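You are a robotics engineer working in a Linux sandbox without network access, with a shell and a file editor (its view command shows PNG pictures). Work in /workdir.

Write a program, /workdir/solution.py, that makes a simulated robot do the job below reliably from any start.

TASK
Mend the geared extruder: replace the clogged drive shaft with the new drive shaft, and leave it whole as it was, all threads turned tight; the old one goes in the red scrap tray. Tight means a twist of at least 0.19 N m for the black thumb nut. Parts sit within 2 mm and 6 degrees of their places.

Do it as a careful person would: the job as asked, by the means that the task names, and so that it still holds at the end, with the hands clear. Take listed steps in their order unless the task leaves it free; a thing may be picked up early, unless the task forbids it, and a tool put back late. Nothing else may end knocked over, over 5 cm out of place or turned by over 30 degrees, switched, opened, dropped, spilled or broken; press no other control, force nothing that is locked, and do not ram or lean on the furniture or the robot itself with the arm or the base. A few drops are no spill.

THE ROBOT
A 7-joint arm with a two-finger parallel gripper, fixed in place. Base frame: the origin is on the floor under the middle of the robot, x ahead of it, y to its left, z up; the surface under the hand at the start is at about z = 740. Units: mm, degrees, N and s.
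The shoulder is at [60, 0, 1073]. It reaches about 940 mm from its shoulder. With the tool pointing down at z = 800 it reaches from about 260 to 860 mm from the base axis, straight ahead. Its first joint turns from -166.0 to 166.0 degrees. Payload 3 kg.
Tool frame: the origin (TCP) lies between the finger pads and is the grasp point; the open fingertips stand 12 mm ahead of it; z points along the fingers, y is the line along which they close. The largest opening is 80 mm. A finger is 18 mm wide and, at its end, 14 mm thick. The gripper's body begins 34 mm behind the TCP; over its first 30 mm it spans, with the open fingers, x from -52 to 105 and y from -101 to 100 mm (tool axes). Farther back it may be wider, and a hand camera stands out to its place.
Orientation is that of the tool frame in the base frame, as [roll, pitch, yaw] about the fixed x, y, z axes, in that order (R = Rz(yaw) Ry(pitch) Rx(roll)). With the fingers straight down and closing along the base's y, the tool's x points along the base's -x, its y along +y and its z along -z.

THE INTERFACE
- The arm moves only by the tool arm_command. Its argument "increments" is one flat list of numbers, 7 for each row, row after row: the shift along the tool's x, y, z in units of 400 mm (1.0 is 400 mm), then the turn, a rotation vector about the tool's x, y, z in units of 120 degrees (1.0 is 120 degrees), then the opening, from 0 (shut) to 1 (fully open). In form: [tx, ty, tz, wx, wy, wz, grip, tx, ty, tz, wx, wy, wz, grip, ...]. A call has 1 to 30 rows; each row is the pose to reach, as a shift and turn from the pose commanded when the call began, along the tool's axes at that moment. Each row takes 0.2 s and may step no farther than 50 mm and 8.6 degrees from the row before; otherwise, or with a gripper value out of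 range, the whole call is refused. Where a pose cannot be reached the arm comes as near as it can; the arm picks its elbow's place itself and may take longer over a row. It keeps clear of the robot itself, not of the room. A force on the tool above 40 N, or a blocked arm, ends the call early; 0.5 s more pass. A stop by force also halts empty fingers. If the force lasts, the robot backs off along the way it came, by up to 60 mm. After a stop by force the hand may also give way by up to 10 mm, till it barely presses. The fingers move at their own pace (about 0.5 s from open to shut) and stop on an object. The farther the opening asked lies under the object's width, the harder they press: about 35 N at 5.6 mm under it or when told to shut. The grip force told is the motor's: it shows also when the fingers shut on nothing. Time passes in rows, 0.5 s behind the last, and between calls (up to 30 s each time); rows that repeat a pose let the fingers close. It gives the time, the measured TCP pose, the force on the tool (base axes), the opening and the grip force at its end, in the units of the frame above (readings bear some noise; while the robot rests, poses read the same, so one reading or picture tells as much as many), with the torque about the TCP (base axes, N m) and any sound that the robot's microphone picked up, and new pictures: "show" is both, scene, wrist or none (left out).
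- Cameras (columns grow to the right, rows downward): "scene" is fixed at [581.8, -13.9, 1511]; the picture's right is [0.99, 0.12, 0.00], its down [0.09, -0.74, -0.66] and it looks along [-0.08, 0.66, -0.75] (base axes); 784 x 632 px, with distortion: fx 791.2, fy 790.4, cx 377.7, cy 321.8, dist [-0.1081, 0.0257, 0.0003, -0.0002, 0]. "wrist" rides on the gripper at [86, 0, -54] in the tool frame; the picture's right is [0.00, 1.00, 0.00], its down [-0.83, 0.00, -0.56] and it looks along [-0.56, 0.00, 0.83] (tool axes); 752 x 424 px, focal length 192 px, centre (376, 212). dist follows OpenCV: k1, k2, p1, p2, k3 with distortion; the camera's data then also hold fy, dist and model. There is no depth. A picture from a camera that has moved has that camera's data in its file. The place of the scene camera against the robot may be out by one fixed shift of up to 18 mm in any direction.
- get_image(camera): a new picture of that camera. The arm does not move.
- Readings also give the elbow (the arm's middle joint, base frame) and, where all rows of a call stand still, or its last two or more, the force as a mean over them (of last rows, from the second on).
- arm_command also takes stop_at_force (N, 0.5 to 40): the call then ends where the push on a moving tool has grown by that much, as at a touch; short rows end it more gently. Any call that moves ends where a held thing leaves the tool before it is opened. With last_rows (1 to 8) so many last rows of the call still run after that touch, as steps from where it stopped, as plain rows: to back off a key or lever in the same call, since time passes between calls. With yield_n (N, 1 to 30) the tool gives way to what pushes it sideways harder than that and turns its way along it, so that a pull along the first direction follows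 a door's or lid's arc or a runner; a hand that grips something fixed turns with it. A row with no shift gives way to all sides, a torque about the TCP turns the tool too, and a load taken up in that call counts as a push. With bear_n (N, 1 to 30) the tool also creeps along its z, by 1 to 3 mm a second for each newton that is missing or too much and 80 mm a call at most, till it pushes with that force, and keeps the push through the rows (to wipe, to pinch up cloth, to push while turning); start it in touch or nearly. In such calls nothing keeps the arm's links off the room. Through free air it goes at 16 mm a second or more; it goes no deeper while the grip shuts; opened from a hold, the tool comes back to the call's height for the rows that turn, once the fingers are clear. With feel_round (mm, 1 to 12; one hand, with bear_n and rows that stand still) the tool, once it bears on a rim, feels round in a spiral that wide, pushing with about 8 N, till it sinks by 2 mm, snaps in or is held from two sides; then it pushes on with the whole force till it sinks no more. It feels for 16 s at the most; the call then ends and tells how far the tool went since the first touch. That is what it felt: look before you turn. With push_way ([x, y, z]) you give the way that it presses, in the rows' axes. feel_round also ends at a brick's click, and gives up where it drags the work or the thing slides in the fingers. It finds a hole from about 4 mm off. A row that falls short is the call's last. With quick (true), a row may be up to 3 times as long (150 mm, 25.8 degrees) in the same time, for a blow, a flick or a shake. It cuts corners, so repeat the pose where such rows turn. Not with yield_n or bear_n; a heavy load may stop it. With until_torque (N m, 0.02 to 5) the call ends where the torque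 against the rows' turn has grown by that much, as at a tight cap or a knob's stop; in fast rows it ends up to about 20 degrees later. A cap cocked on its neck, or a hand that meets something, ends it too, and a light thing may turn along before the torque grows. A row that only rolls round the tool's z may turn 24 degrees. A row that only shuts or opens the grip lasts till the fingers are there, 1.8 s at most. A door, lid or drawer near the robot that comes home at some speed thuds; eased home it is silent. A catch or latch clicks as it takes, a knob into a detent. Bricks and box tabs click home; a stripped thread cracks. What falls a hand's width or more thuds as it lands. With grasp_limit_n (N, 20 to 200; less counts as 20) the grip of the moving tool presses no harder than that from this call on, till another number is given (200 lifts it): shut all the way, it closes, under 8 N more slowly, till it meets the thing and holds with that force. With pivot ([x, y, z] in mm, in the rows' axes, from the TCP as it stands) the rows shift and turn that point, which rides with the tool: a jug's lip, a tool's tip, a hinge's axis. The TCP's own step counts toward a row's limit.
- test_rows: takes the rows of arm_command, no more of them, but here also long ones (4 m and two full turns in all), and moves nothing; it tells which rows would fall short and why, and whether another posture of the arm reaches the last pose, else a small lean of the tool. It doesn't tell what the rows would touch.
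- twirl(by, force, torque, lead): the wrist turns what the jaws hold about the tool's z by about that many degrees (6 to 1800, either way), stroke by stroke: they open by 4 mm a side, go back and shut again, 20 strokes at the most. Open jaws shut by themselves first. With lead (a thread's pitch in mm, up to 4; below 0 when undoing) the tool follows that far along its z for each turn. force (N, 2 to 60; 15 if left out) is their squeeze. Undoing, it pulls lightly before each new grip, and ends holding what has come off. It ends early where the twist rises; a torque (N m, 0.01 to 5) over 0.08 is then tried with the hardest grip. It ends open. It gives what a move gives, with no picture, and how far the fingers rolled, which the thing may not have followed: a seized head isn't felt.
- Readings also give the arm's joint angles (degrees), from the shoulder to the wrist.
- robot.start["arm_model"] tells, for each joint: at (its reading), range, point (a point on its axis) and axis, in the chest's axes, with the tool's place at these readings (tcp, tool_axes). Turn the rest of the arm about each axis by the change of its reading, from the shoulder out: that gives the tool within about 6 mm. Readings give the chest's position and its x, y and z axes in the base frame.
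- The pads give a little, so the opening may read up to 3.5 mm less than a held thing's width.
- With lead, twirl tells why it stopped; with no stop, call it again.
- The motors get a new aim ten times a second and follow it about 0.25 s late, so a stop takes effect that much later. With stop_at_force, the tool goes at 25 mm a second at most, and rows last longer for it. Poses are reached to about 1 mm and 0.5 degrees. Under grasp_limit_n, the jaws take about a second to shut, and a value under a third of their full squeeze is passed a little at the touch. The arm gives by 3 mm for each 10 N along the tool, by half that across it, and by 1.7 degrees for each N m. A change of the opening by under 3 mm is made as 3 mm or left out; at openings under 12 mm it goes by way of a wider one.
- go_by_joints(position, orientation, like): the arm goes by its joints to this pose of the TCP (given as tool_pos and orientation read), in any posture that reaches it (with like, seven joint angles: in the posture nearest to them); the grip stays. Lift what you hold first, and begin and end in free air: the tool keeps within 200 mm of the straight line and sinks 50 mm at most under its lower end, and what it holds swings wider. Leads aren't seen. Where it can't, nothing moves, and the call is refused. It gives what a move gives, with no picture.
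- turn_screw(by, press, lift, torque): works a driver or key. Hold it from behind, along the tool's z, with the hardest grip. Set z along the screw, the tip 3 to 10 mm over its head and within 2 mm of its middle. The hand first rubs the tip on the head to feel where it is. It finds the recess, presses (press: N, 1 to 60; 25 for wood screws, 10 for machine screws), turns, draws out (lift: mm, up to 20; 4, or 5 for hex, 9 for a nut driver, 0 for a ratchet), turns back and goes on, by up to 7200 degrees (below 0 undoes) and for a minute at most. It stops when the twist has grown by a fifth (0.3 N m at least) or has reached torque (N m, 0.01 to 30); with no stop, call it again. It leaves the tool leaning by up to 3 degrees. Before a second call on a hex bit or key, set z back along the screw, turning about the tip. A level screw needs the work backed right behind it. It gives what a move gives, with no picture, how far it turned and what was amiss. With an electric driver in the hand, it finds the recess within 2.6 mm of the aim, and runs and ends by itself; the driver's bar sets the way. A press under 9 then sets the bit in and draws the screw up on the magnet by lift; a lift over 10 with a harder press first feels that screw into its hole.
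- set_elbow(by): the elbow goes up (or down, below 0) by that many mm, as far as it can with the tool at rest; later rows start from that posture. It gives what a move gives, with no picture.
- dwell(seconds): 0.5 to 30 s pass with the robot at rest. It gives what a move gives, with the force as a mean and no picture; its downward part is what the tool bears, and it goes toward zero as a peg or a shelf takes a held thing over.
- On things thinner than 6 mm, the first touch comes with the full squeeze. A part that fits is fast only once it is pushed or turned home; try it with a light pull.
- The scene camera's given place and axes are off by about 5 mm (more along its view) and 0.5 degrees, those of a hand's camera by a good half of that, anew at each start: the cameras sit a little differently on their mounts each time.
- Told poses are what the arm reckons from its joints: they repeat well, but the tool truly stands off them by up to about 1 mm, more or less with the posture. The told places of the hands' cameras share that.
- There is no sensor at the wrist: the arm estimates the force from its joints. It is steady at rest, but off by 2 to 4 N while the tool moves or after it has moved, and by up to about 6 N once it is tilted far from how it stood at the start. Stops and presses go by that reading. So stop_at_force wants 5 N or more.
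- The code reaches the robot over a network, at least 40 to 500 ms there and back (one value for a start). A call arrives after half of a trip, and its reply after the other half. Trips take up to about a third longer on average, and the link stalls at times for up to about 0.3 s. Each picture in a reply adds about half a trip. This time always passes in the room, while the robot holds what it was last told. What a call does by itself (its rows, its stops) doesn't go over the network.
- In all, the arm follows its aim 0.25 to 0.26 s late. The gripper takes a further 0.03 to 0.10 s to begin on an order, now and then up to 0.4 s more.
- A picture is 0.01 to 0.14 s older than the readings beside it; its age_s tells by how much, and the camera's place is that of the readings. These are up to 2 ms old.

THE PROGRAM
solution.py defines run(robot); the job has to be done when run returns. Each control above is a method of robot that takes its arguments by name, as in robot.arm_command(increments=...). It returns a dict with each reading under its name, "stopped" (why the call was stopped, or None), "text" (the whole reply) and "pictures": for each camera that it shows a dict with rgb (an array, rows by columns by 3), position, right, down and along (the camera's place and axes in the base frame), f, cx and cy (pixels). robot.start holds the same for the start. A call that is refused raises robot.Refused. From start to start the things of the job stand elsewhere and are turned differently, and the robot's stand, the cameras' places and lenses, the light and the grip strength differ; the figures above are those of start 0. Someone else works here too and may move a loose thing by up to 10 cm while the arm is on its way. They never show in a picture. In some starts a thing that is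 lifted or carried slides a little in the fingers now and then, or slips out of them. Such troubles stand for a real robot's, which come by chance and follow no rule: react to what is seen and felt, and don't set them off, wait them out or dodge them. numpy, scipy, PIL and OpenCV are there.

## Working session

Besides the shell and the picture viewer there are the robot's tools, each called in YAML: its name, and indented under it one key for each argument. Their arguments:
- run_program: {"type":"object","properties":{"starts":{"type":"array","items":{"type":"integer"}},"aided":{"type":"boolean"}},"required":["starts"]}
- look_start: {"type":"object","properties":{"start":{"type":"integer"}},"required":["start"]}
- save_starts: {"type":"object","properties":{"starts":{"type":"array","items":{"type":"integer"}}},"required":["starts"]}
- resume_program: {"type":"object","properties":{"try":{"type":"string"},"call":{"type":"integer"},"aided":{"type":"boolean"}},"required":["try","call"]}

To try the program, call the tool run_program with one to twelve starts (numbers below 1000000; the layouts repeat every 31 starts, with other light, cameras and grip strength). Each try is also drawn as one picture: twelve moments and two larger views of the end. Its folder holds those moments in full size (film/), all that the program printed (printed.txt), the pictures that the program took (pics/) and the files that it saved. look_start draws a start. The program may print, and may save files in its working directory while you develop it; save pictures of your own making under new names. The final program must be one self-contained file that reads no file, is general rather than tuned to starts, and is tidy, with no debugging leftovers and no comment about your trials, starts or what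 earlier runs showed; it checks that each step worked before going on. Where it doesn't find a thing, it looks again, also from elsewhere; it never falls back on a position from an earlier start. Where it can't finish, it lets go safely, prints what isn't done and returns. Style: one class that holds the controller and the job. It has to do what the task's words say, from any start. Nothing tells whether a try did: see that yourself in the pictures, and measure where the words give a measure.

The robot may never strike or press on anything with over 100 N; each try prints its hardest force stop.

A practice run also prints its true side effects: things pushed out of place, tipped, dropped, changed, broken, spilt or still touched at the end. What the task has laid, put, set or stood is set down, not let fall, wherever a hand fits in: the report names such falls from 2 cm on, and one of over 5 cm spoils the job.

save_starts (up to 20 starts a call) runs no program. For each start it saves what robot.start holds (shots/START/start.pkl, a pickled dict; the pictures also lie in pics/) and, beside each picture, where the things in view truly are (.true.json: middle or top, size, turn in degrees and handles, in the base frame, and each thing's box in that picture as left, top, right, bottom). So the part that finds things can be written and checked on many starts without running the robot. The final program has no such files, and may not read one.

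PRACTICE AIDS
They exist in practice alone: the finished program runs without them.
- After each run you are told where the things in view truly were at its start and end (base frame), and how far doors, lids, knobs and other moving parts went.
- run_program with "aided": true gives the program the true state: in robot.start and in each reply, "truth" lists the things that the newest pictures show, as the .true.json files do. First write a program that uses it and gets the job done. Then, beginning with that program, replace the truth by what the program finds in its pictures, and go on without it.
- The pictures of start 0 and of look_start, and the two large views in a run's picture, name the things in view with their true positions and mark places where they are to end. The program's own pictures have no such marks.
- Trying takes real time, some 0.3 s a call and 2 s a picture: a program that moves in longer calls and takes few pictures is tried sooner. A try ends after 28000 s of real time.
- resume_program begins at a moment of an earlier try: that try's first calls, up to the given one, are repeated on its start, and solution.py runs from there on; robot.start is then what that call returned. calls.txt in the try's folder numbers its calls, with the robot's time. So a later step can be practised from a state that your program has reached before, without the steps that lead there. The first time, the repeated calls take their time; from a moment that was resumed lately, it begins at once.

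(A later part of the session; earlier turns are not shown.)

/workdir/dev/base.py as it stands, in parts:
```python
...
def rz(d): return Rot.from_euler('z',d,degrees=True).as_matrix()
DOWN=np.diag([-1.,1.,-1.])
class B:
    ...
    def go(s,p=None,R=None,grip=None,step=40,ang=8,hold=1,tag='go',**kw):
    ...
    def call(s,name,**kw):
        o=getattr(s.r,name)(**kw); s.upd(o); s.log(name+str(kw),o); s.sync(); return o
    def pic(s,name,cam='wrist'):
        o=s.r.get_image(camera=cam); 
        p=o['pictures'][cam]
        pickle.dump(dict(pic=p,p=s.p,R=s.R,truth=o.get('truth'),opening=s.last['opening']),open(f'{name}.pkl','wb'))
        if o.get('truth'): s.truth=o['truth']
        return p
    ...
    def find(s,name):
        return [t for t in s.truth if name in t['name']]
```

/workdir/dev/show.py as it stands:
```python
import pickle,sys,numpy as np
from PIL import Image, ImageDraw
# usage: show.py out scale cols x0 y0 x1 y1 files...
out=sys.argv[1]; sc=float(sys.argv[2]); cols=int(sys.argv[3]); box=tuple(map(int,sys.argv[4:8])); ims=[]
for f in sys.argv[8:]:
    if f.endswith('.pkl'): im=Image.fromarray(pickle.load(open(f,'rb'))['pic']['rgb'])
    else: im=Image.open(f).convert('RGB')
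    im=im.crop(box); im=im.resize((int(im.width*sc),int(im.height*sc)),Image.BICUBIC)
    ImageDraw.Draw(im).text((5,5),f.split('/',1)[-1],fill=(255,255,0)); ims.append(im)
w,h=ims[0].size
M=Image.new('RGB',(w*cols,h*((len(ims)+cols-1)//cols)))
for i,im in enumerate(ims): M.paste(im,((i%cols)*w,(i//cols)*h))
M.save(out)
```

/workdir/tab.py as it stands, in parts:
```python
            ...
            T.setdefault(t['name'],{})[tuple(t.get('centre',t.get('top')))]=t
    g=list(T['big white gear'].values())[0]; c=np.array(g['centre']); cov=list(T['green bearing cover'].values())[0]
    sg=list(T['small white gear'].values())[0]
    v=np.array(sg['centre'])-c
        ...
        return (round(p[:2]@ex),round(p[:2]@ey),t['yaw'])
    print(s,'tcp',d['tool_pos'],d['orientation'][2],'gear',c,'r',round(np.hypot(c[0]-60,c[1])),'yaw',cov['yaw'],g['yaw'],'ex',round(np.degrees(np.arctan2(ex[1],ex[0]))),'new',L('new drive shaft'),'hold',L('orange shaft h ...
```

View /workdir/start0/pics/000_scene.png

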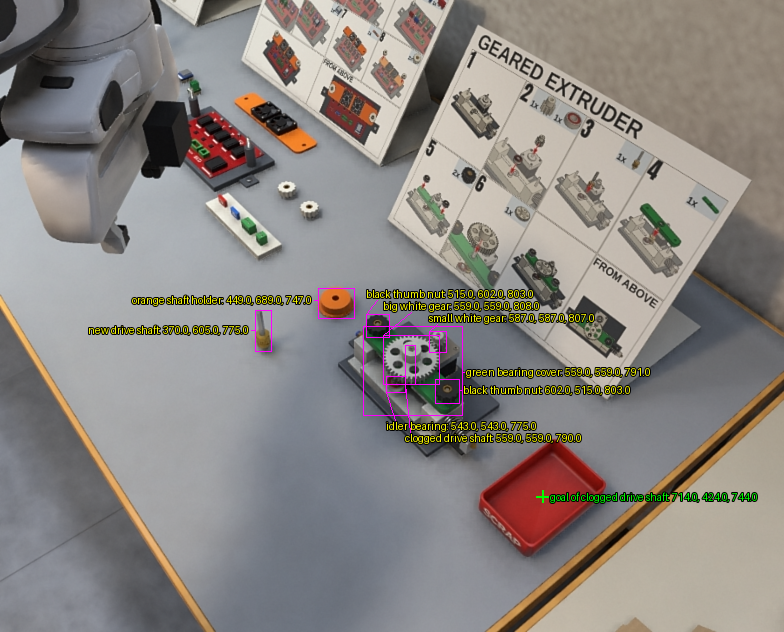

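View /workdir/start0/pics/000_wrist.png

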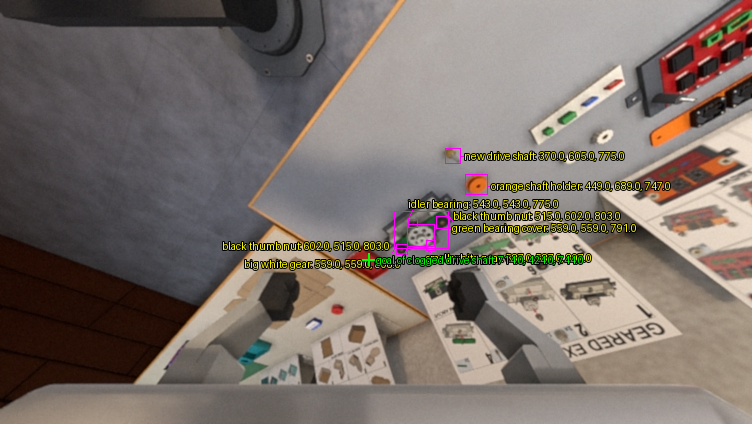

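```bash
cd /workdir; python3 tab.py | cut -c1-260; ls runs/004_start0 runs/005_start0 runs/007_start0 runs/008_start0 runs/009_start0 runs/011_start0; python3 dev/show.py /tmp/a.png 1 2 0 0 752 424 runs/004_start0/a?.pkl runs/004_start0/n[0-3].pkl
```

```text
0 tcp [334.3, 449.0, 1107.5] -180.0 gear [559. 559. 808.] r 749 yaw -45.0 -45.0 ex -45 new (-166, -101, -26.0) hold (-170, 14, -45.0) tray (205, 14, -45.0) cam [ 581.8  -13.9 1511. ] 791.2 191.5 []
1 tcp [293.8, -354.8, 1054.3] -180.0 gear [ 488. -629.  808.] r 761 yaw -135.0 -135.0 ex -135 new (118, -73, -140.0) hold None tray (205, 16, -135.0) cam [ 646.9 -129.3 1564.9] 751.0 191.5 []
2 tcp [450.3, 243.3, 1076.7] -180.0 gear [559. 559. 808.] r 749 yaw -45.0 -45.0 ex -45 new (122, 59, 162.0) hold None tray (205, 14, -45.0) cam [  -8.3  886.2 1449.9] 701.3 191.5 []
3 tcp [440.0, 204.0, 1081.6] -179.9 gear [559. 559. 808.] r 749 yaw -45.0 -45.0 ex -45 new (93, -100, 88.0) hold None tray (205, 14, -45.0) cam [ 631.6 -150.4 1393.5] 791.2 191.5 []
4 tcp [290.1, 403.2, 1107.6] 180.0 gear [594. 523. 808.] r 747 yaw -45.0 -45.0 ex -45 new (-105, -105, 12.0) hold None tray (154, 20, 153.0) cam [  40.8  847.4 1412.6] 735.5 191.5 []
5 tcp [318.5, 399.5, 1065.4] 179.9 gear [ 50. 690. 808.] r 690 yaw 0.0 0.0 ex 0 new (124, 49, 55.0) hold None tray (205, 15, 0.0) cam [-447.5  390.  1371.3] 739.7 191.5 ['brown pizza box right front ear', 'brown pizza box inner wall', 'brown pizza box wall top
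6 tcp [-138.7, 462.8, 1046.7] 180.0 gear [100. 740. 808.] r 741 yaw 0.0 0.0 ex 0 new (-150, -47, -102.0) hold (-170, 15, 0.0) tray (12, -106, -75.0) cam [ 600.   410.9 1463.4] 736.8 191.5 ['narrow terminal block', 'wide terminal block', 'blue fuse', 'white plu
7 tcp [241.3, 411.1, 1046.2] 180.0 gear [150. 740. 808.] r 745 yaw 0.0 0.0 ex 0 new (33, -148, 177.0) hold None tray (205, 15, 0.0) cam [-392.1  579.2 1400.1] 771.7 191.5 []
8 tcp [105.8, 471.5, 1040.4] -180.0 gear [100. 690. 808.] r 691 yaw 0.0 0.0 ex 0 new (77, 92, -68.0) hold (-170, 15, 0.0) tray (205, 15, 0.0) cam [ 678.6  380.1 1391.9] 780.0 191.5 []
9 tcp [-8.8, 491.2, 1106.7] -180.0 gear [100. 690. 808.] r 691 yaw 0.0 0.0 ex 0 new (-218, 74, -94.0) hold (-170, 15, 0.0) tray (205, 15, 0.0) cam [ 581.6  382.2 1516.3] 791.2 191.5 []
10 tcp [404.9, 267.5, 1026.6] -180.0 gear [523. 594. 808.] r 753 yaw -45.0 -45.0 ex -45 new (-121, -108, -103.0) hold None tray (205, 16, -45.0) cam [ -47.4  706.  1382.8] 753.3 191.5 ['brown pizza box right front ear', 'brown pizza box inner wall']
11 tcp [-204.9, 356.0, 1086.7] -179.9 gear [  0. 690. 808.] r 693 yaw 0.0 0.0 ex 0 new (26, -167, 92.0) hold None tray (205, 15, 0.0) cam [ 495.6  202.3 1408.3] 763.6 191.5 []
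12 tcp [395.5, 111.7, 1084.8] 179.7 gear [523. 453. 808.] r 648 yaw -45.0 -45.0 ex -45 new (-115, 142, -129.0) hold None tray (-10, 126, -145.0) cam [ -99.5  635.9 1461.7] 676.5 191.5 []
13 tcp [131.2, 353.4, 1066.3] 180.0 gear [ 50. 640. 808.] r 640 yaw 0.0 0.0 ex 0 new (6, 163, 23.0) hold None tray (205, 15, 0.0) cam [-432.8  153.4 1341.7] 750.7 191.5 []
14 tcp [164.6, 359.9, 1106.4] 180.0 gear [100. 690. 808.] r 691 yaw 0.0 0.0 ex 0 new (-57, -108, 32.0) hold None tray (205, 15, 0.0) cam [-428.8  293.  1363.3] 696.3 191.5 []
15 tcp [340.7, 345.4, 1103.2] -179.9 gear [453. 523. 808.] r 654 yaw -45.0 -45.0 ex -45 new (-229, -54, -39.0) hold None tray (204, 15, -45.0) cam [-527.9  539.4 1517.6] 791.2 191.5 []
16 tcp [-2.9, 456.6, 1094.1] 180.0 gear [100. 690. 808.] r 691 yaw 0.0 0.0 ex 0 new (-230, -53, 130.0) hold (-170, 15, 0.0) tray (205, 15, 0.0) cam [-734.2  122.8 1487.3] 791.2 191.5 []
17 tcp [82.2, 487.7, 1086.3] 180.0 gear [453. 523. 808.] r 654 yaw -45.0 -45.0 ex -45 new (151, -120, 32.0) hold None tray (204, 15, -45.0) cam [ 706.8  -84.3 1398. ] 751.2 191.5 ['narrow terminal block']
18 tcp [393.6, -182.8, 1046.6] -179.9 gear [590. 100. 808.] r 539 yaw -90.0 -90.0 ex -90 new (-186, -94, 70.0) hold None tray (60, 121, 5.0) cam [ -51.4  626.  1691.8] 791.2 191.5 ['brown pizza box right front ear', 'brown pizza box inner wall', 'brown pizza b
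19 tcp [271.2, 482.7, 1109.9] 180.0 gear [  0. 690. 808.] r 693 yaw 0.0 0.0 ex 0 new (-130, -101, 9.0) hold None tray (205, 15, 0.0) cam [-540.9  377.5 1383.6] 780.9 191.5 ['brown pizza box right front ear', 'brown pizza box inner wall', 'brown pizza box wall 
20 tcp [191.7, 327.7, 1062.2] 180.0 gear [ 50. 690. 808.] r 690 yaw 0.0 0.0 ex 0 new (-44, -132, 6.0) hold None tray (205, 15, 0.0) cam [ 597.1  353.5 1500. ] 791.2 191.5 []
21 tcp [32.4, 504.9, 1076.8] 180.0 gear [  0. 740. 808.] r 742 yaw 0.0 0.0 ex 0 new (-43, -133, 71.0) hold None tray (205, 15, 0.0) cam [-761.8  538.9 1717.4] 791.2 191.5 []
22 tcp [388.6, 132.4, 1111.5] 180.0 gear [559. 559. 808.] r 749 yaw -45.0 -45.0 ex -45 new (-112, -98, -89.0) hold None tray (205, 14, -45.0) cam [ -94.7  937.8 1401. ] 683.6 191.5 []
23 tcp [379.7, -7.1, 1109.7] 180.0 gear [559. 559. 808.] r 749 yaw -45.0 -45.0 ex -45 new (55, 89, 133.0) hold None tray (205, 14, -45.0) cam [ 712.9 -311.3 1360.7] 740.1 191.5 []
24 tcp [349.5, 336.4, 1103.8] -180.0 gear [ 50. 640. 808.] r 640 yaw 0.0 0.0 ex 0 new (129, -133, -100.0) hold None tray (205, 15, 0.0) cam [-449.7  329.3 1530.4] 751.2 191.5 ['brown pizza box right front ear', 'brown pizza box inner wall', 'brown pizza box wa
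25 tcp [-51.9, -551.6, 1034.1] 179.9 gear [ 488. -629.  808.] r 761 yaw -135.0 -135.0 ex -135 new (45, -120, 1.0) hold None tray (206, 15, -135.0) cam [-151.7 -847.1 1605. ] 791.2 191.5 ['brown pizza box right front ear', 'brown pizza box right side']
26 tcp [-14.4, 392.6, 1077.3] -180.0 gear [  0. 740. 808.] r 742 yaw 0.0 0.0 ex 0 new (121, -66, -22.0) hold None tray (205, 15, 0.0) cam [-366.   275.7 1456. ] 791.2 191.5 []
27 tcp [443.3, 195.4, 1083.2] -180.0 gear [594. 382. 808.] r 657 yaw -45.0 -45.0 ex -45 new (-110, -132, -34.0) hold None tray (206, 15, -45.0) cam [ 547.1 -322.6 1348.8] 791.2 191.5 []
28 tcp [-169.6, 454.4, 1115.1] 180.0 gear [ 50. 740. 808.] r 740 yaw 0.0 0.0 ex 0 new (98, -137, -67.0) hold None tray (205, 15, 0.0) cam [ 578.6  461.8 1498.7] 750.3 191.5 []
29 tcp [407.1, 235.8, 1108.5] 180.0 gear [594. 382. 808.] r 657 yaw -45.0 -45.0 ex -45 new (-101, 100, 145.0) hold None tray (206, 15, -45.0) cam [ 895.8 -149.6 1433.5] 778.9 191.5 []
30 tcp [71.1, 445.6, 1095.5] -180.0 gear [488. 488. 808.] r 649 yaw -45.0 -45.0 ex -45 new (21, 103, 3.0) hold None tray (-16, -103, 61.0) cam [ 605.6 -134.3 1415.9] 685.4 191.5 []
runs/004_start0:
a0.pkl
a1.pkl
a2.pkl
a3.pkl
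calls.txt
film
film.png
n0.pkl
n1.pkl
n2.pkl
n3.pkl
n4.pkl
pics
printed.txt
solution.py

runs/005_start0:
calls.txt
e0.pkl
film
film.png
g0.pkl
g1.pkl
g2.pkl
g3.pkl
g4.pkl
nut0_0.pkl
nut0_1.pkl
nut0_2.pkl
pics
printed.txt
solution.py

runs/007_start0:
c0.pkl
c1.pkl
c2.pkl
calls.txt
film
film.png
nut1_up.pkl
nutdown.pkl
nutdown1.pkl
pics
printed.txt
solution.py

runs/008_start0:
b0.pkl
b1.pkl
b2.pkl
c3.pkl
c4.pkl
c5.pkl
c6.pkl
c7.pkl
c8.pkl
c9.pkl
calls.txt
film
film.png
pics
printed.txt
s0.pkl
s1.pkl
s2.pkl
s3.pkl
s4.pkl
s5.pkl
s6.pkl
s7.pkl
solution.py

runs/009_start0:
calls.txt
film
film.png
n0.pkl
n1.pkl
n2.pkl
n3.pkl
n4.pkl
n5.pkl
n6.pkl
over.pkl
pics
printed.txt
solution.py

runs/011_start0:
c0.pkl
c1.pkl
c2.pkl
c3.pkl
calls.txt
film
film.png
o.pkl
pics
printed.txt
solution.py
x.pkl
```

View /tmp/a.png

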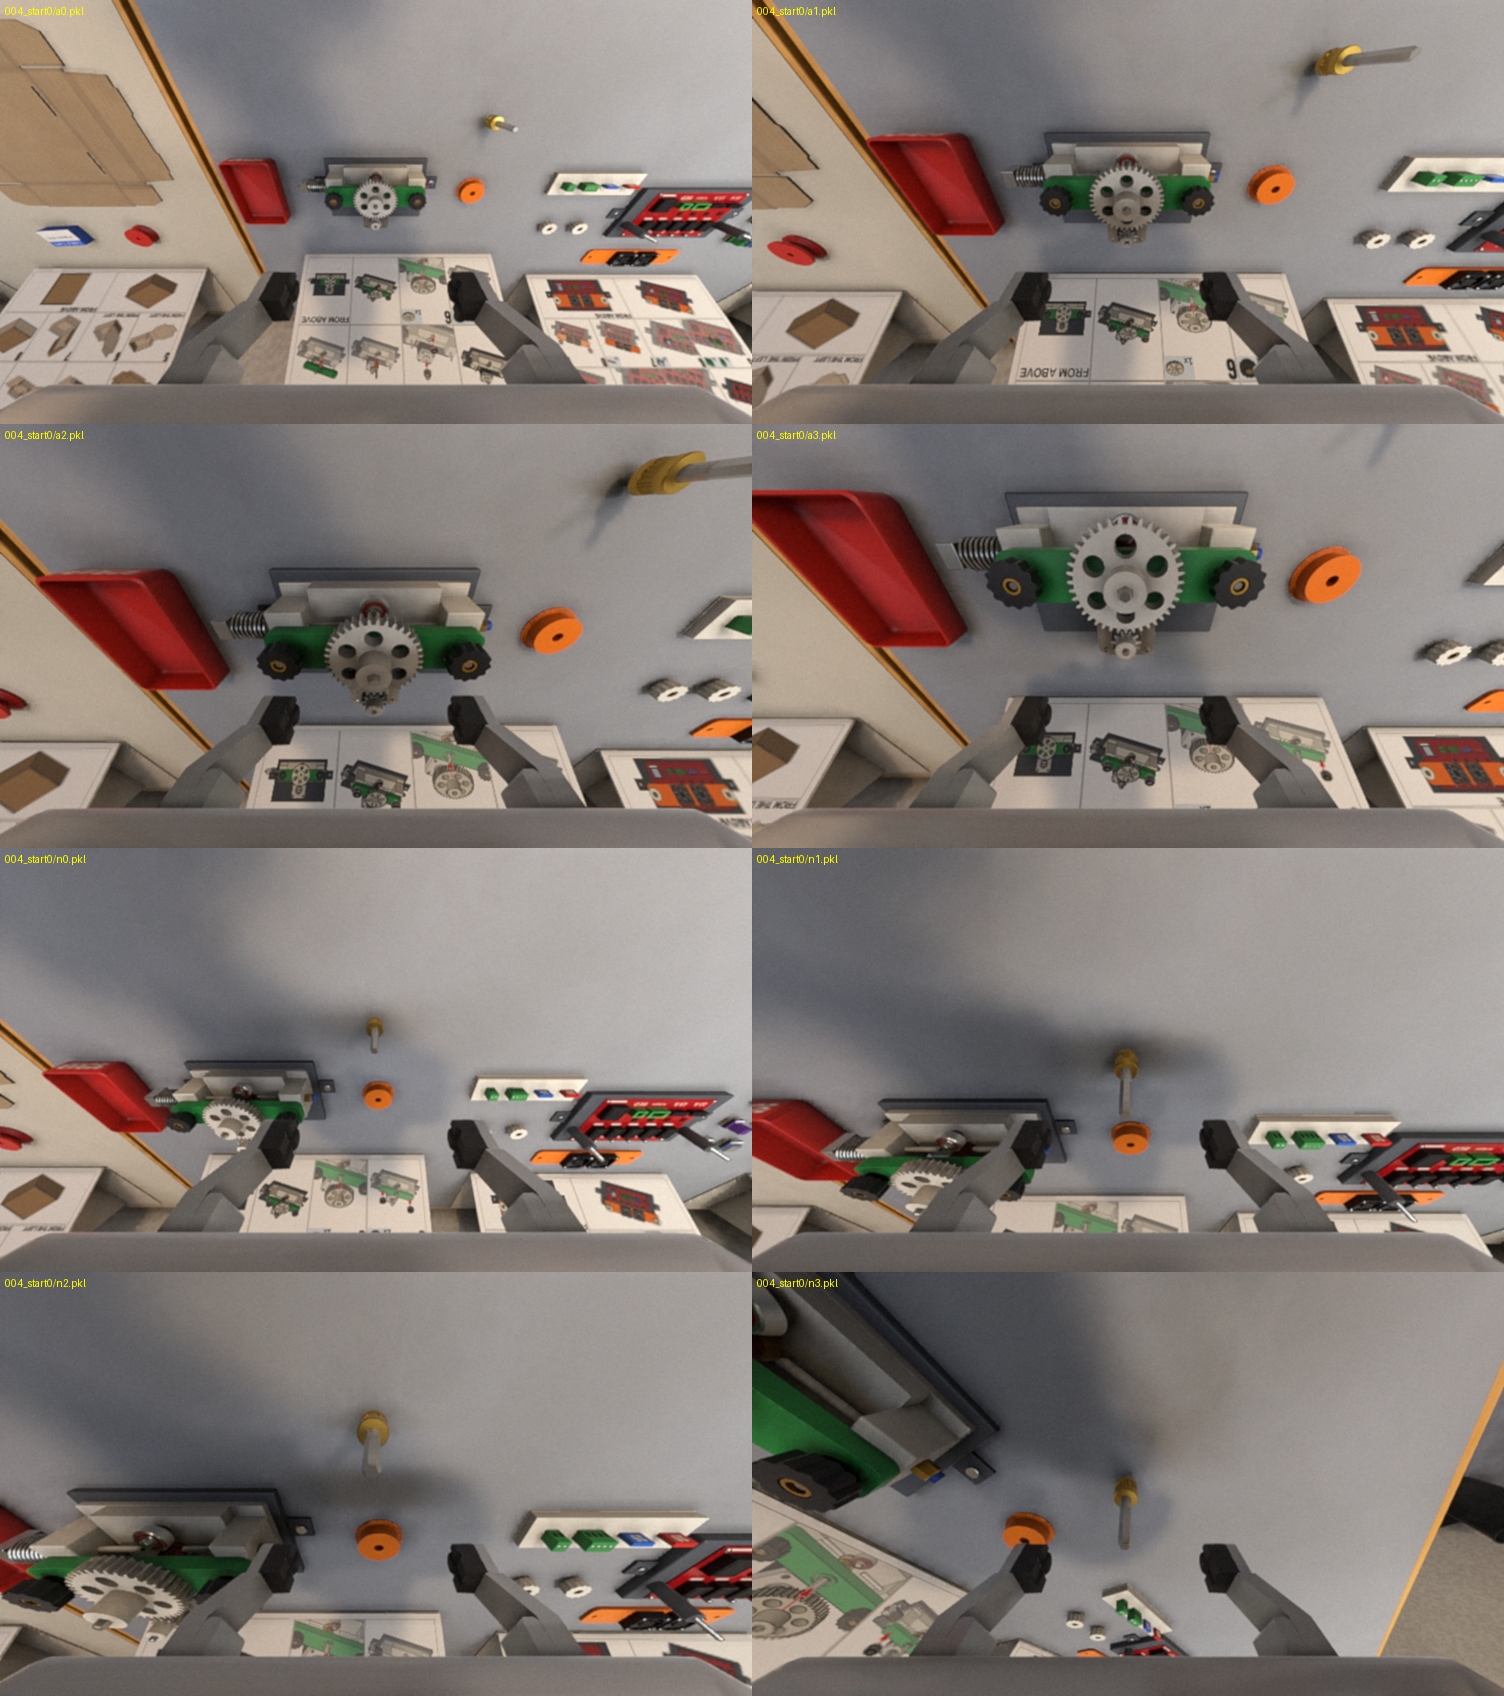

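```bash
cd /workdir; python3 dev/show.py /tmp/a.png 1.6 3 226 60 526 360 runs/005_start0/g[1-4].pkl runs/005_start0/e0.pkl runs/005_start0/nut0_0.pkl runs/007_start0/nut1_up.pkl runs/007_start0/c1.pkl runs/008_start0/c6.pkl runs/008_start0/s[0246].pkl runs/008_start0/b[01].pkl
```

```text
(no output)
```

View /tmp/a.png

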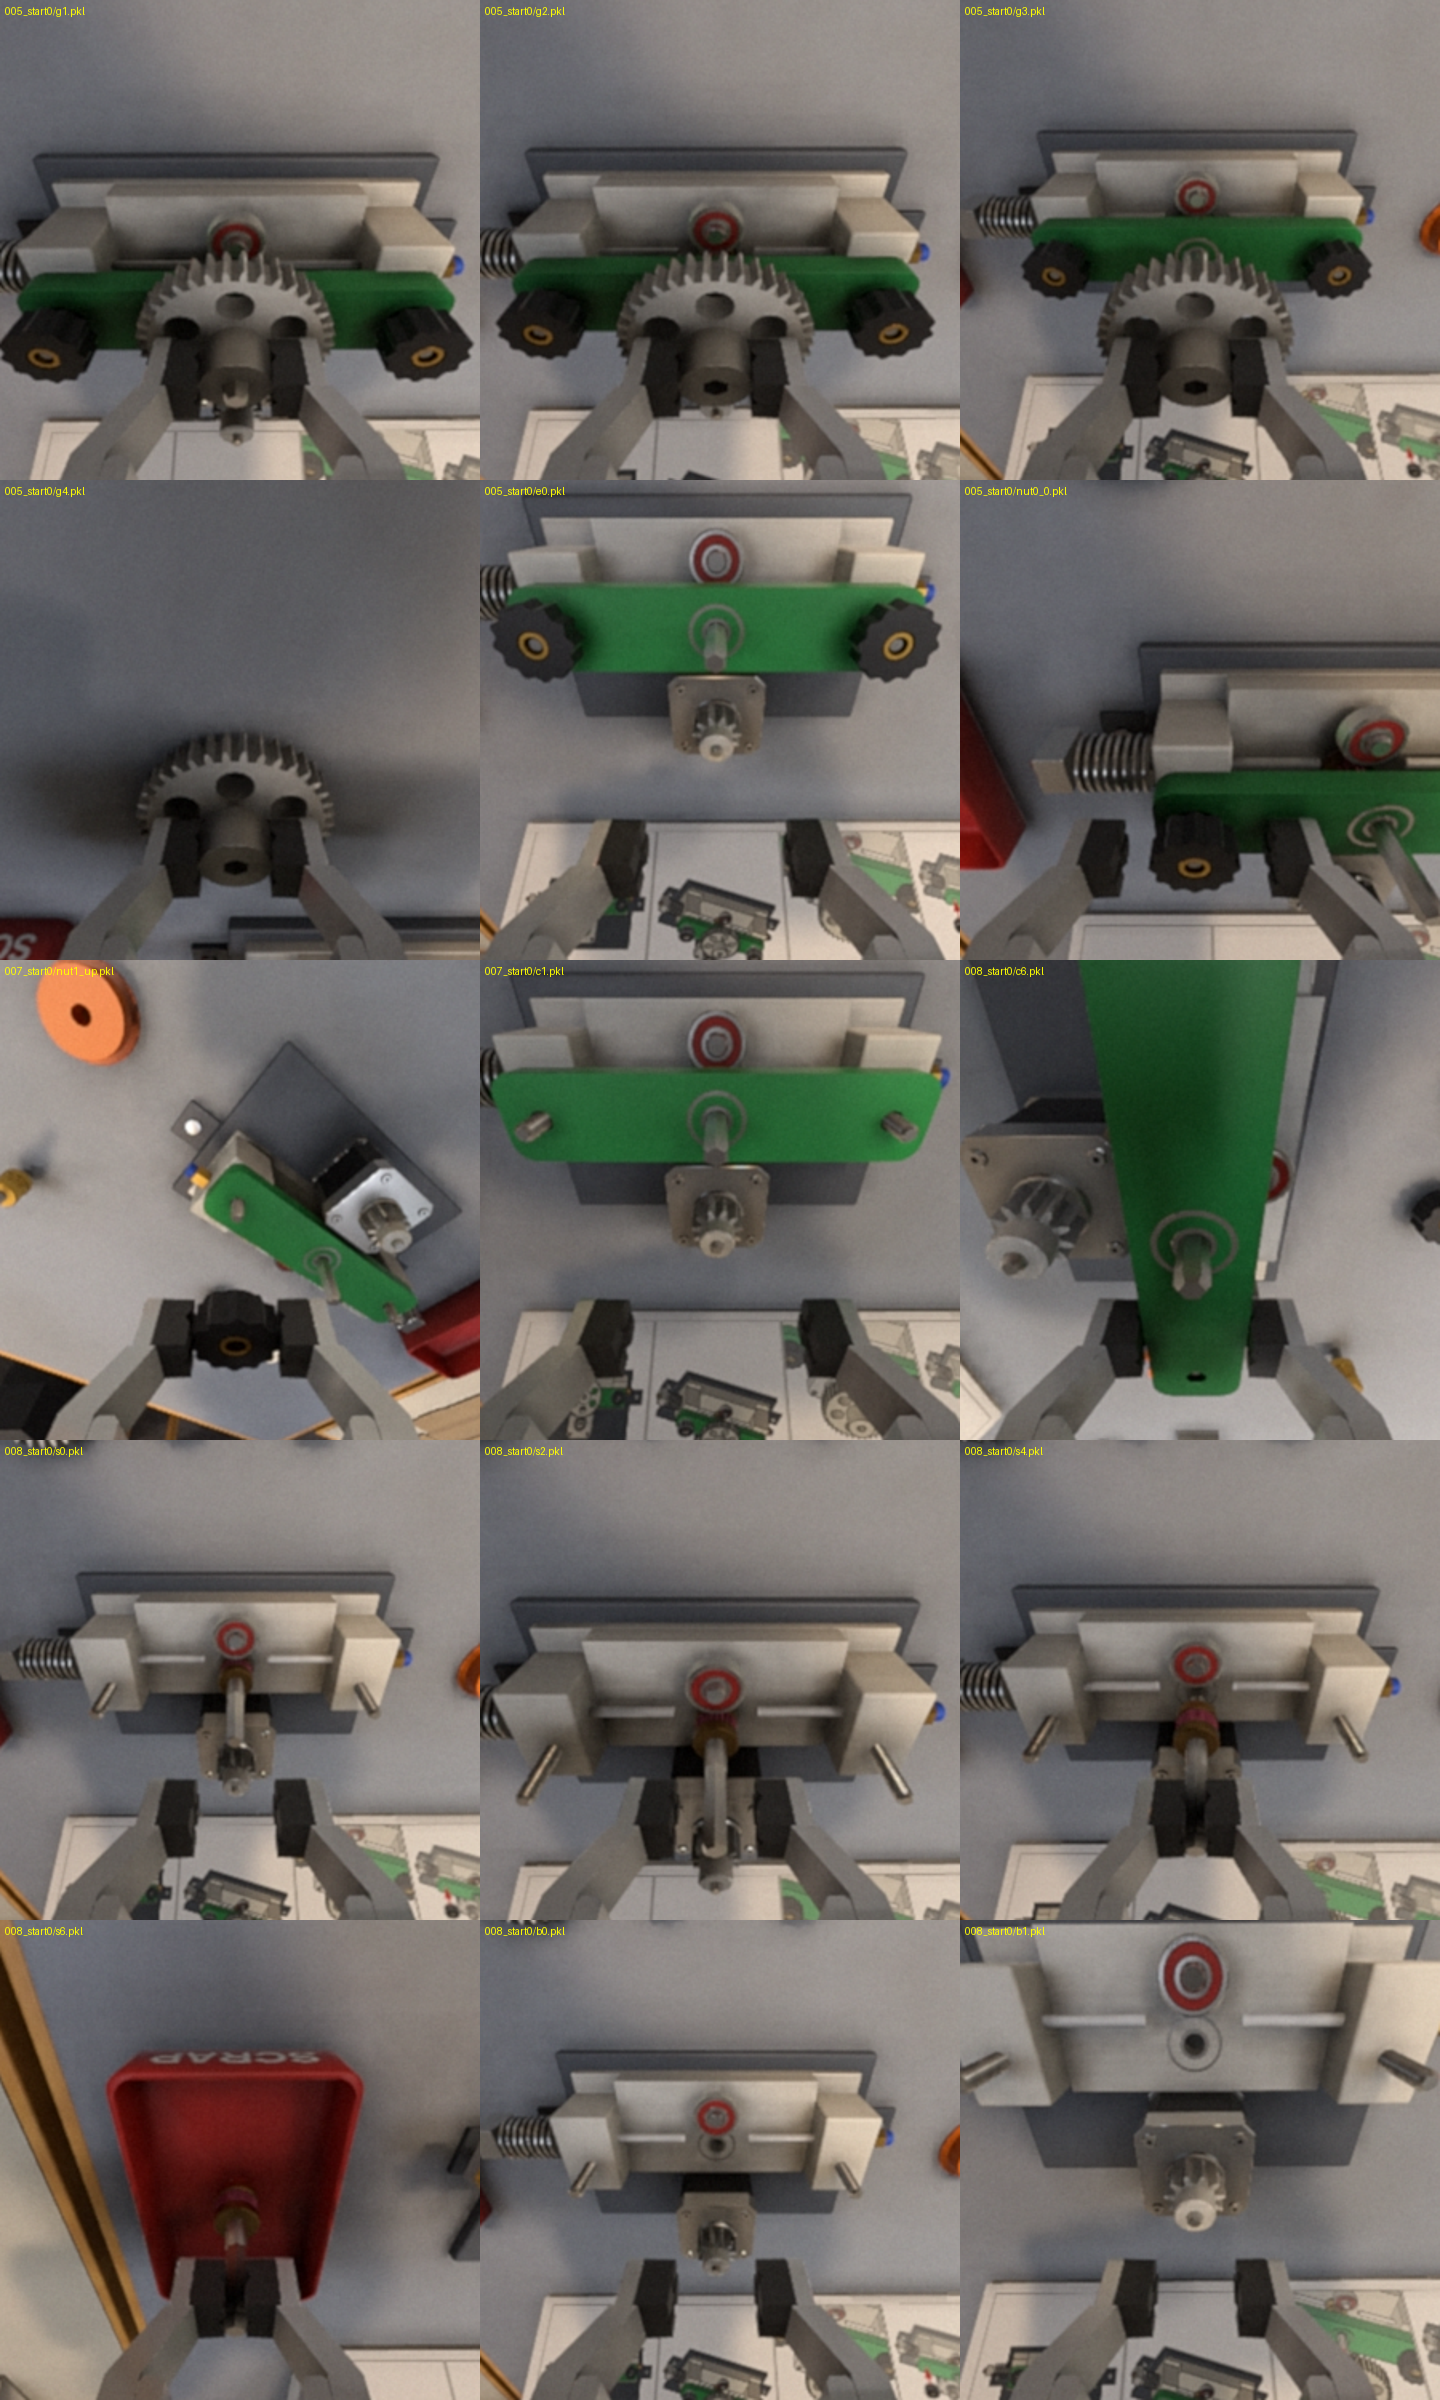

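```bash
cd /workdir; ls runs/016_start11/pics | head; cat runs/016_start3/pics/*_wrist.json | head -40; cut -c1-330 runs/016_start11/printed.txt | head -14; cut -c1-300 runs/016_start3/calls.txt | head -8; python3 - <<'E'
import pickle
d=pickle.load(open('shots/11/start.pkl','rb'))
print(d.keys()); print(d['arm_model']); print(d['joint angles'])
print({k:(v if k!='rgb' else v.shape) for k,v in d['pictures']['scene'].items()})
print({k:(v if k!='rgb' else v.shape) for k,v in d['pictures']['wrist'].items()})
E
python3 dev/show.py /tmp/a.png 0.5 4 0 0 784 632 shots/{1,4,5,6,12,13,16,18,21,23,25,30}/pics/000_scene.png
```

```text
000_scene.json
000_scene.png
000_wrist.json
000_wrist.png
006_wrist.json
006_wrist.png
009_wrist.json
009_wrist.png
{"position": [354.1, 204.4, 1135.9], "right": [-0.0009, 1.0, -0.0012], "down": [0.8274, 0.0015, 0.5616], "along": [0.5616, -0.0006, -0.8274], "f": 191.5, "cx": 376.0, "cy": 212.0, "age_s": 0.103}{"position": [498.9, 498.6, 875.4], "right": [-0.7091, 0.7051, -0.0032], "down": [0.5821, 0.5879, 0.5618], "along": [0.398, 0.3966, -0.8272], "f": 191.5, "cx": 376.0, "cy": 212.0, "age_s": 0.094}{"position": [498.3, 498.6, 919.6], "right": [-0.7089, 0.7053, -0.0028], "down": [0.5824, 0.5876, 0.5618], "along": [0.3979, 0.3966, -0.8273], "f": 191.5, "cx": 376.0, "cy": 212.0, "age_s": 0.088}{"position": [251.0, 463.8, 919.5], "right": [-0.7092, 0.705, -0.0031], "down": [0.582, 0.588, 0.5617], "along": [0.3978, 0.3965, -0.8274], "f": 191.5, "cx": 376.0, "cy": 212.0, "age_s": 0.091}{"position": [251.2, 463.7, 829.2], "right": [-0.7091, 0.7051, -0.003], "down": [0.582, 0.5876, 0.5622], "along": [0.3982, 0.3969, -0.827], "f": 191.5, "cx": 376.0, "cy": 212.0, "age_s": 0.077}{"position": [250.8, 463.2, 849.4], "right": [-0.7094, 0.7048, -0.0032], "down":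 [0.5819, 0.5882, 0.5615], "along": [0.3977, 0.3965, -0.8274], "f": 191.5, "cx": 376.0, "cy": 212.0, "age_s": 0.087}{"position": [249.9, 463.3, 849.5], "right": [-0.709, 0.7052, -0.0032], "down": [0.582, 0.5878, 0.5619], "along": [0.3981, 0.3967, -0.8272], "f": 191.5, "cx": 376.0, "cy": 212.0, "age_s": 0.082}{"position": [250.0, 463.3, 819.2], "right": [-0.7092, 0.705, -0.0033], "down": [0.5818, 0.5879, 0.562], "along": [0.3982, 0.3966, -0.8272], "f": 191.5, "cx": 376.0, "cy": 212.0, "age_s": 0.09}{"position": [250.4, 463.2, 919.4], "right": [-0.709, 0.7052, -0.0033], "down": [0.582, 0.5879, 0.5617], "along": [0.398, 0.3963, -0.8274], "f": 191.5, "cx": 376.0, "cy": 212.0, "age_s": 0.072}{"position": [357.6, 441.4, 919.2], "right": [-0.7088, 0.7054, -0.0027], "down": [0.5826, 0.5876, 0.5614], "along": [0.3976, 0.3965, -0.8276], "f": 191.5, "cx": 376.0, "cy": 212.0, "age_s": 0.079}
G31.8 (-128,-78,71|0,0) up(-128,-78,115|0,0)
1 2.0 s arm_command
2 5.2 s arm_command
3 7.1 s arm_command
4 9.0 s arm_command
5 9.2 s get_image
6 11.1 s arm_command
7 11.3 s get_image
8 14.5 s arm_command
dict_keys(['stopped', 'text', 'time_s', 'tool_pos', 'orientation', 'contact_force', 'wrist_torque', 'opening', 'gripper_force', 'joint angles', 'elbow', 'chest position', 'chest axes', 'pictures', 'arm_model'])
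{'at': [55.38, -42.95, 60.5, 133.79, 37.89, 74.55, 95.98], 'range': [[-164.0, 164.0], [-99.0, 99.0], [-164.0, 164.0], [6.0, 174.0], [-164.0, 164.0], [-33.0, 179.0], [-209.0, 119.0]], 'point': [[60.0, 0.0, 0.0], [60.0, 0.0, 0.0], [-62.3, -177.2, 231.3], [-104.5, -111.9, 259.0], [-195.7, 268.1, 220.2], [-195.7, 268.1, 220.2], [-204.9, 355.9, 113.4]], 'axis': [[0.0, 0.0, 1.0], [-0.823, 0.5681, 0.0], [-0.3871, -0.5607, 0.7319], [-0.7672, -0.2445, -0.593], [-0.1013, 0.9591, -0.2643], [-0.9944, -0.1053, -0.0009], [0.0007, 0.0023, -1.0]], 'slides': [False, False, False, False, False, False, False], 'tcp': [-204.8, 356.1, 13.4], 'tool_axes': [[-1.0, -0.0011, -0.0007], [-0.0011, 1.0, 0.0023], [0.0007, 0.0023, -1.0]]}
[55.4, -43.0, 60.5, 133.8, 37.9, 74.5, 96.0]
{'position': array([ 495.6,  202.3, 1408.3]), 'right': array([0.5717, 0.8205, 0.    ]), 'down': array([ 0.5052, -0.352 , -0.788 ]), 'along': array([-0.6465,  0.4505, -0.6157]), 'f': 763.6, 'cx': 377.7, 'cy': 321.8, 'fy': 762.8, 'dist': array([-0.1081,  0.0257,  0.0003, -0.0002,  0.    ]), 'model': 'radial', 'age_s': 0.022, 'rgb': (632, 784, 3)}
{'position': array([-290.7,  356.3, 1140.6]), 'right': array([-0.0022,  1.    ,  0.0028]), 'down': array([8.266e-01, 2.000e-04, 5.628e-01]), 'along': array([ 0.5628,  0.0037, -0.8266]), 'f': 191.5, 'cx': 376.0, 'cy': 212.0, 'age_s': 0.036, 'rgb': (424, 752, 3)}
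```

View /tmp/a.png

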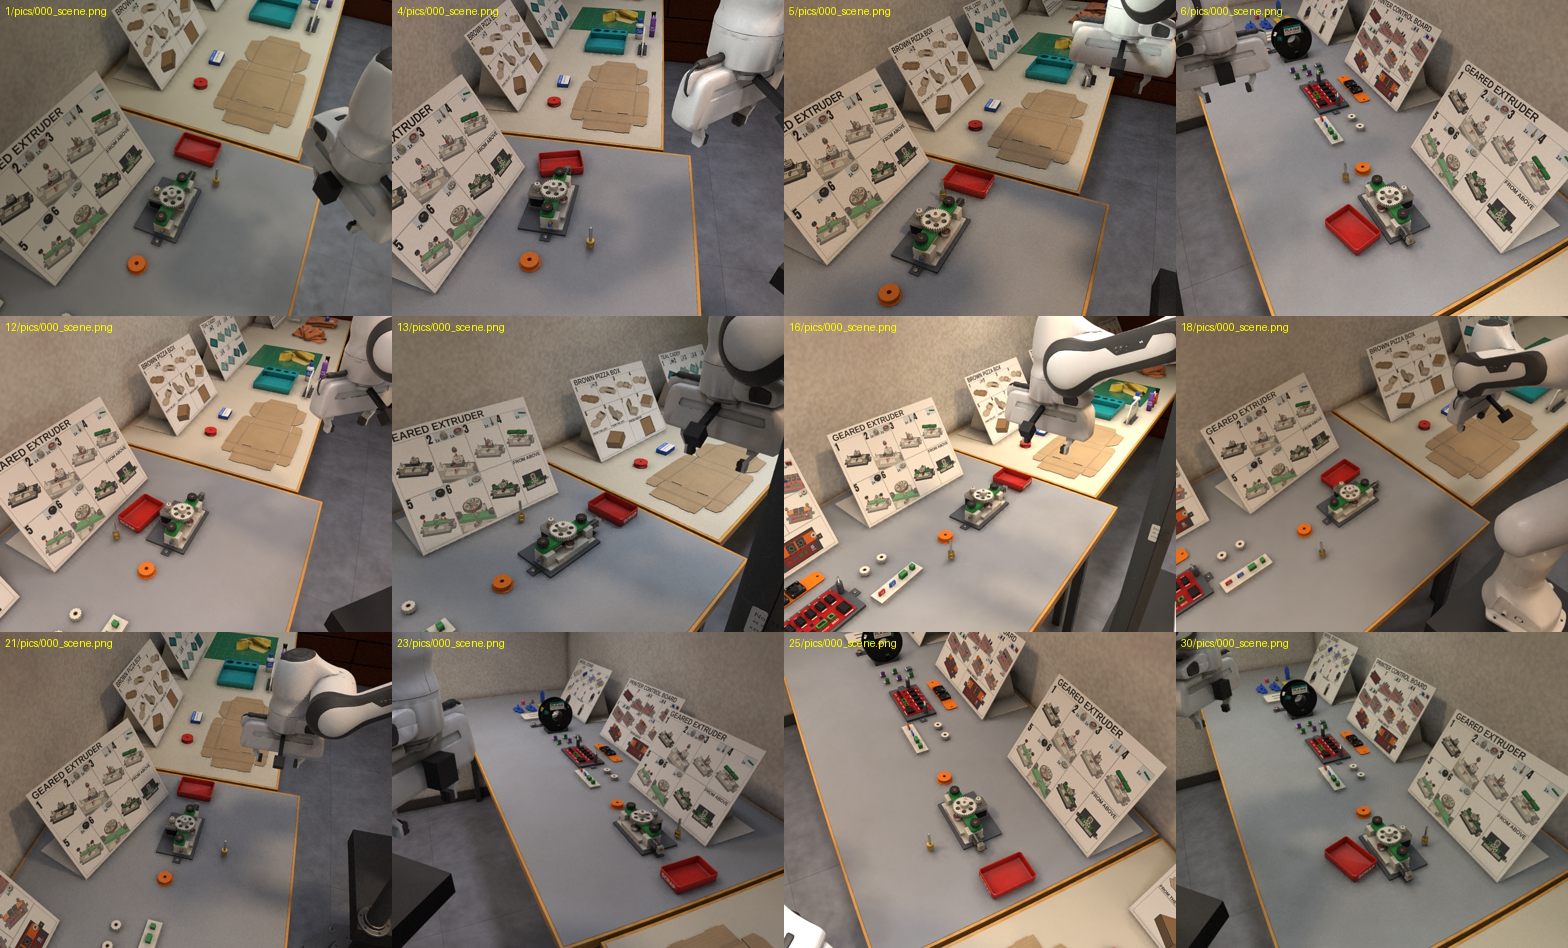

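```bash
cd /workdir; cat > solution.py <<'E'
import sys; sys.path.insert(0,'/workdir/dev')
from base import *
def run(robot):
    b=B(robot)
    g=np.array(b.find('big white gear')[0]['centre'],float); sg=np.array(b.find('small white gear')[0]['centre'],float)
    new=b.find('new drive'); tray=b.find('scrap tray')
    v=sg-g; yaw=round((np.degrees(np.arctan2(v[1],v[0]))-90)/45)*45
    E=rz(yaw); C=np.array([g[0],g[1],0]); W=lambda x,y,z:C+E@np.array([x,y,z],float)
    R0=E@rz(90)@DOWN
    pickle.dump(dict(C=C,yaw=yaw,truth=b.truth),open('frame.pkl','wb'))
    p=W(0,-190,1000); az=np.degrees(np.arctan2(p[1],p[0]-60))
    ori=Rot.from_matrix(R0).as_euler('xyz',degrees=True)
    b.call('go_by_joints',position=[float(x) for x in p],orientation=[float(x) for x in ori],like=[float(az),0,0,110,0,70,0])
    print(b.last['joint angles'])
    b.go(W(0,-190,950),R0,hold=2); b.pic('o0')
    b.go(W(0,0,950),R0,hold=2); b.pic('o1'); print(b.last['joint angles'])
    b.go(W(-20,0,862),rz(85)@R0,hold=2); b.pic('c1'); print(b.last['joint angles'])
    b.go(W(0,20,862),R0,hold=2); b.pic('c0')
    b.go(W(20,0,862),rz(-85)@R0,hold=2); b.pic('c2'); print(b.last['joint angles'])
    b.go(W(0,0,850),R0,grip=36,hold=3); b.pic('c3')
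    b.go(W(0,0,810),step=3,stop_at_force=6,tag='touch'); b.pic('c4')
    b.call('dwell',seconds=0.5)
    b.go(W(0,0,870),R0)
    if new:
        n=np.array(new[0]['centre'],float); rad=np.array([n[0]-60,n[1],0]); rad/=np.linalg.norm(rad)
        b.go(np.array([n[0],n[1],870])-rad*30,R0,hold=2); b.pic('n0')
        b.go(np.array([n[0],n[1],845])-rad*10,R0,hold=2); b.pic('n1'); print(b.last['joint angles'])
    b.go(b.cp+[0,0,40]); b.go(W(0,-250,860),R0,grip=80,hold=4); b.pic('f80')
    b.go(grip=40,hold=4); b.pic('f40')
    b.go(grip=0,hold=4); b.pic('f0')
E
```

```text
(no output)
```

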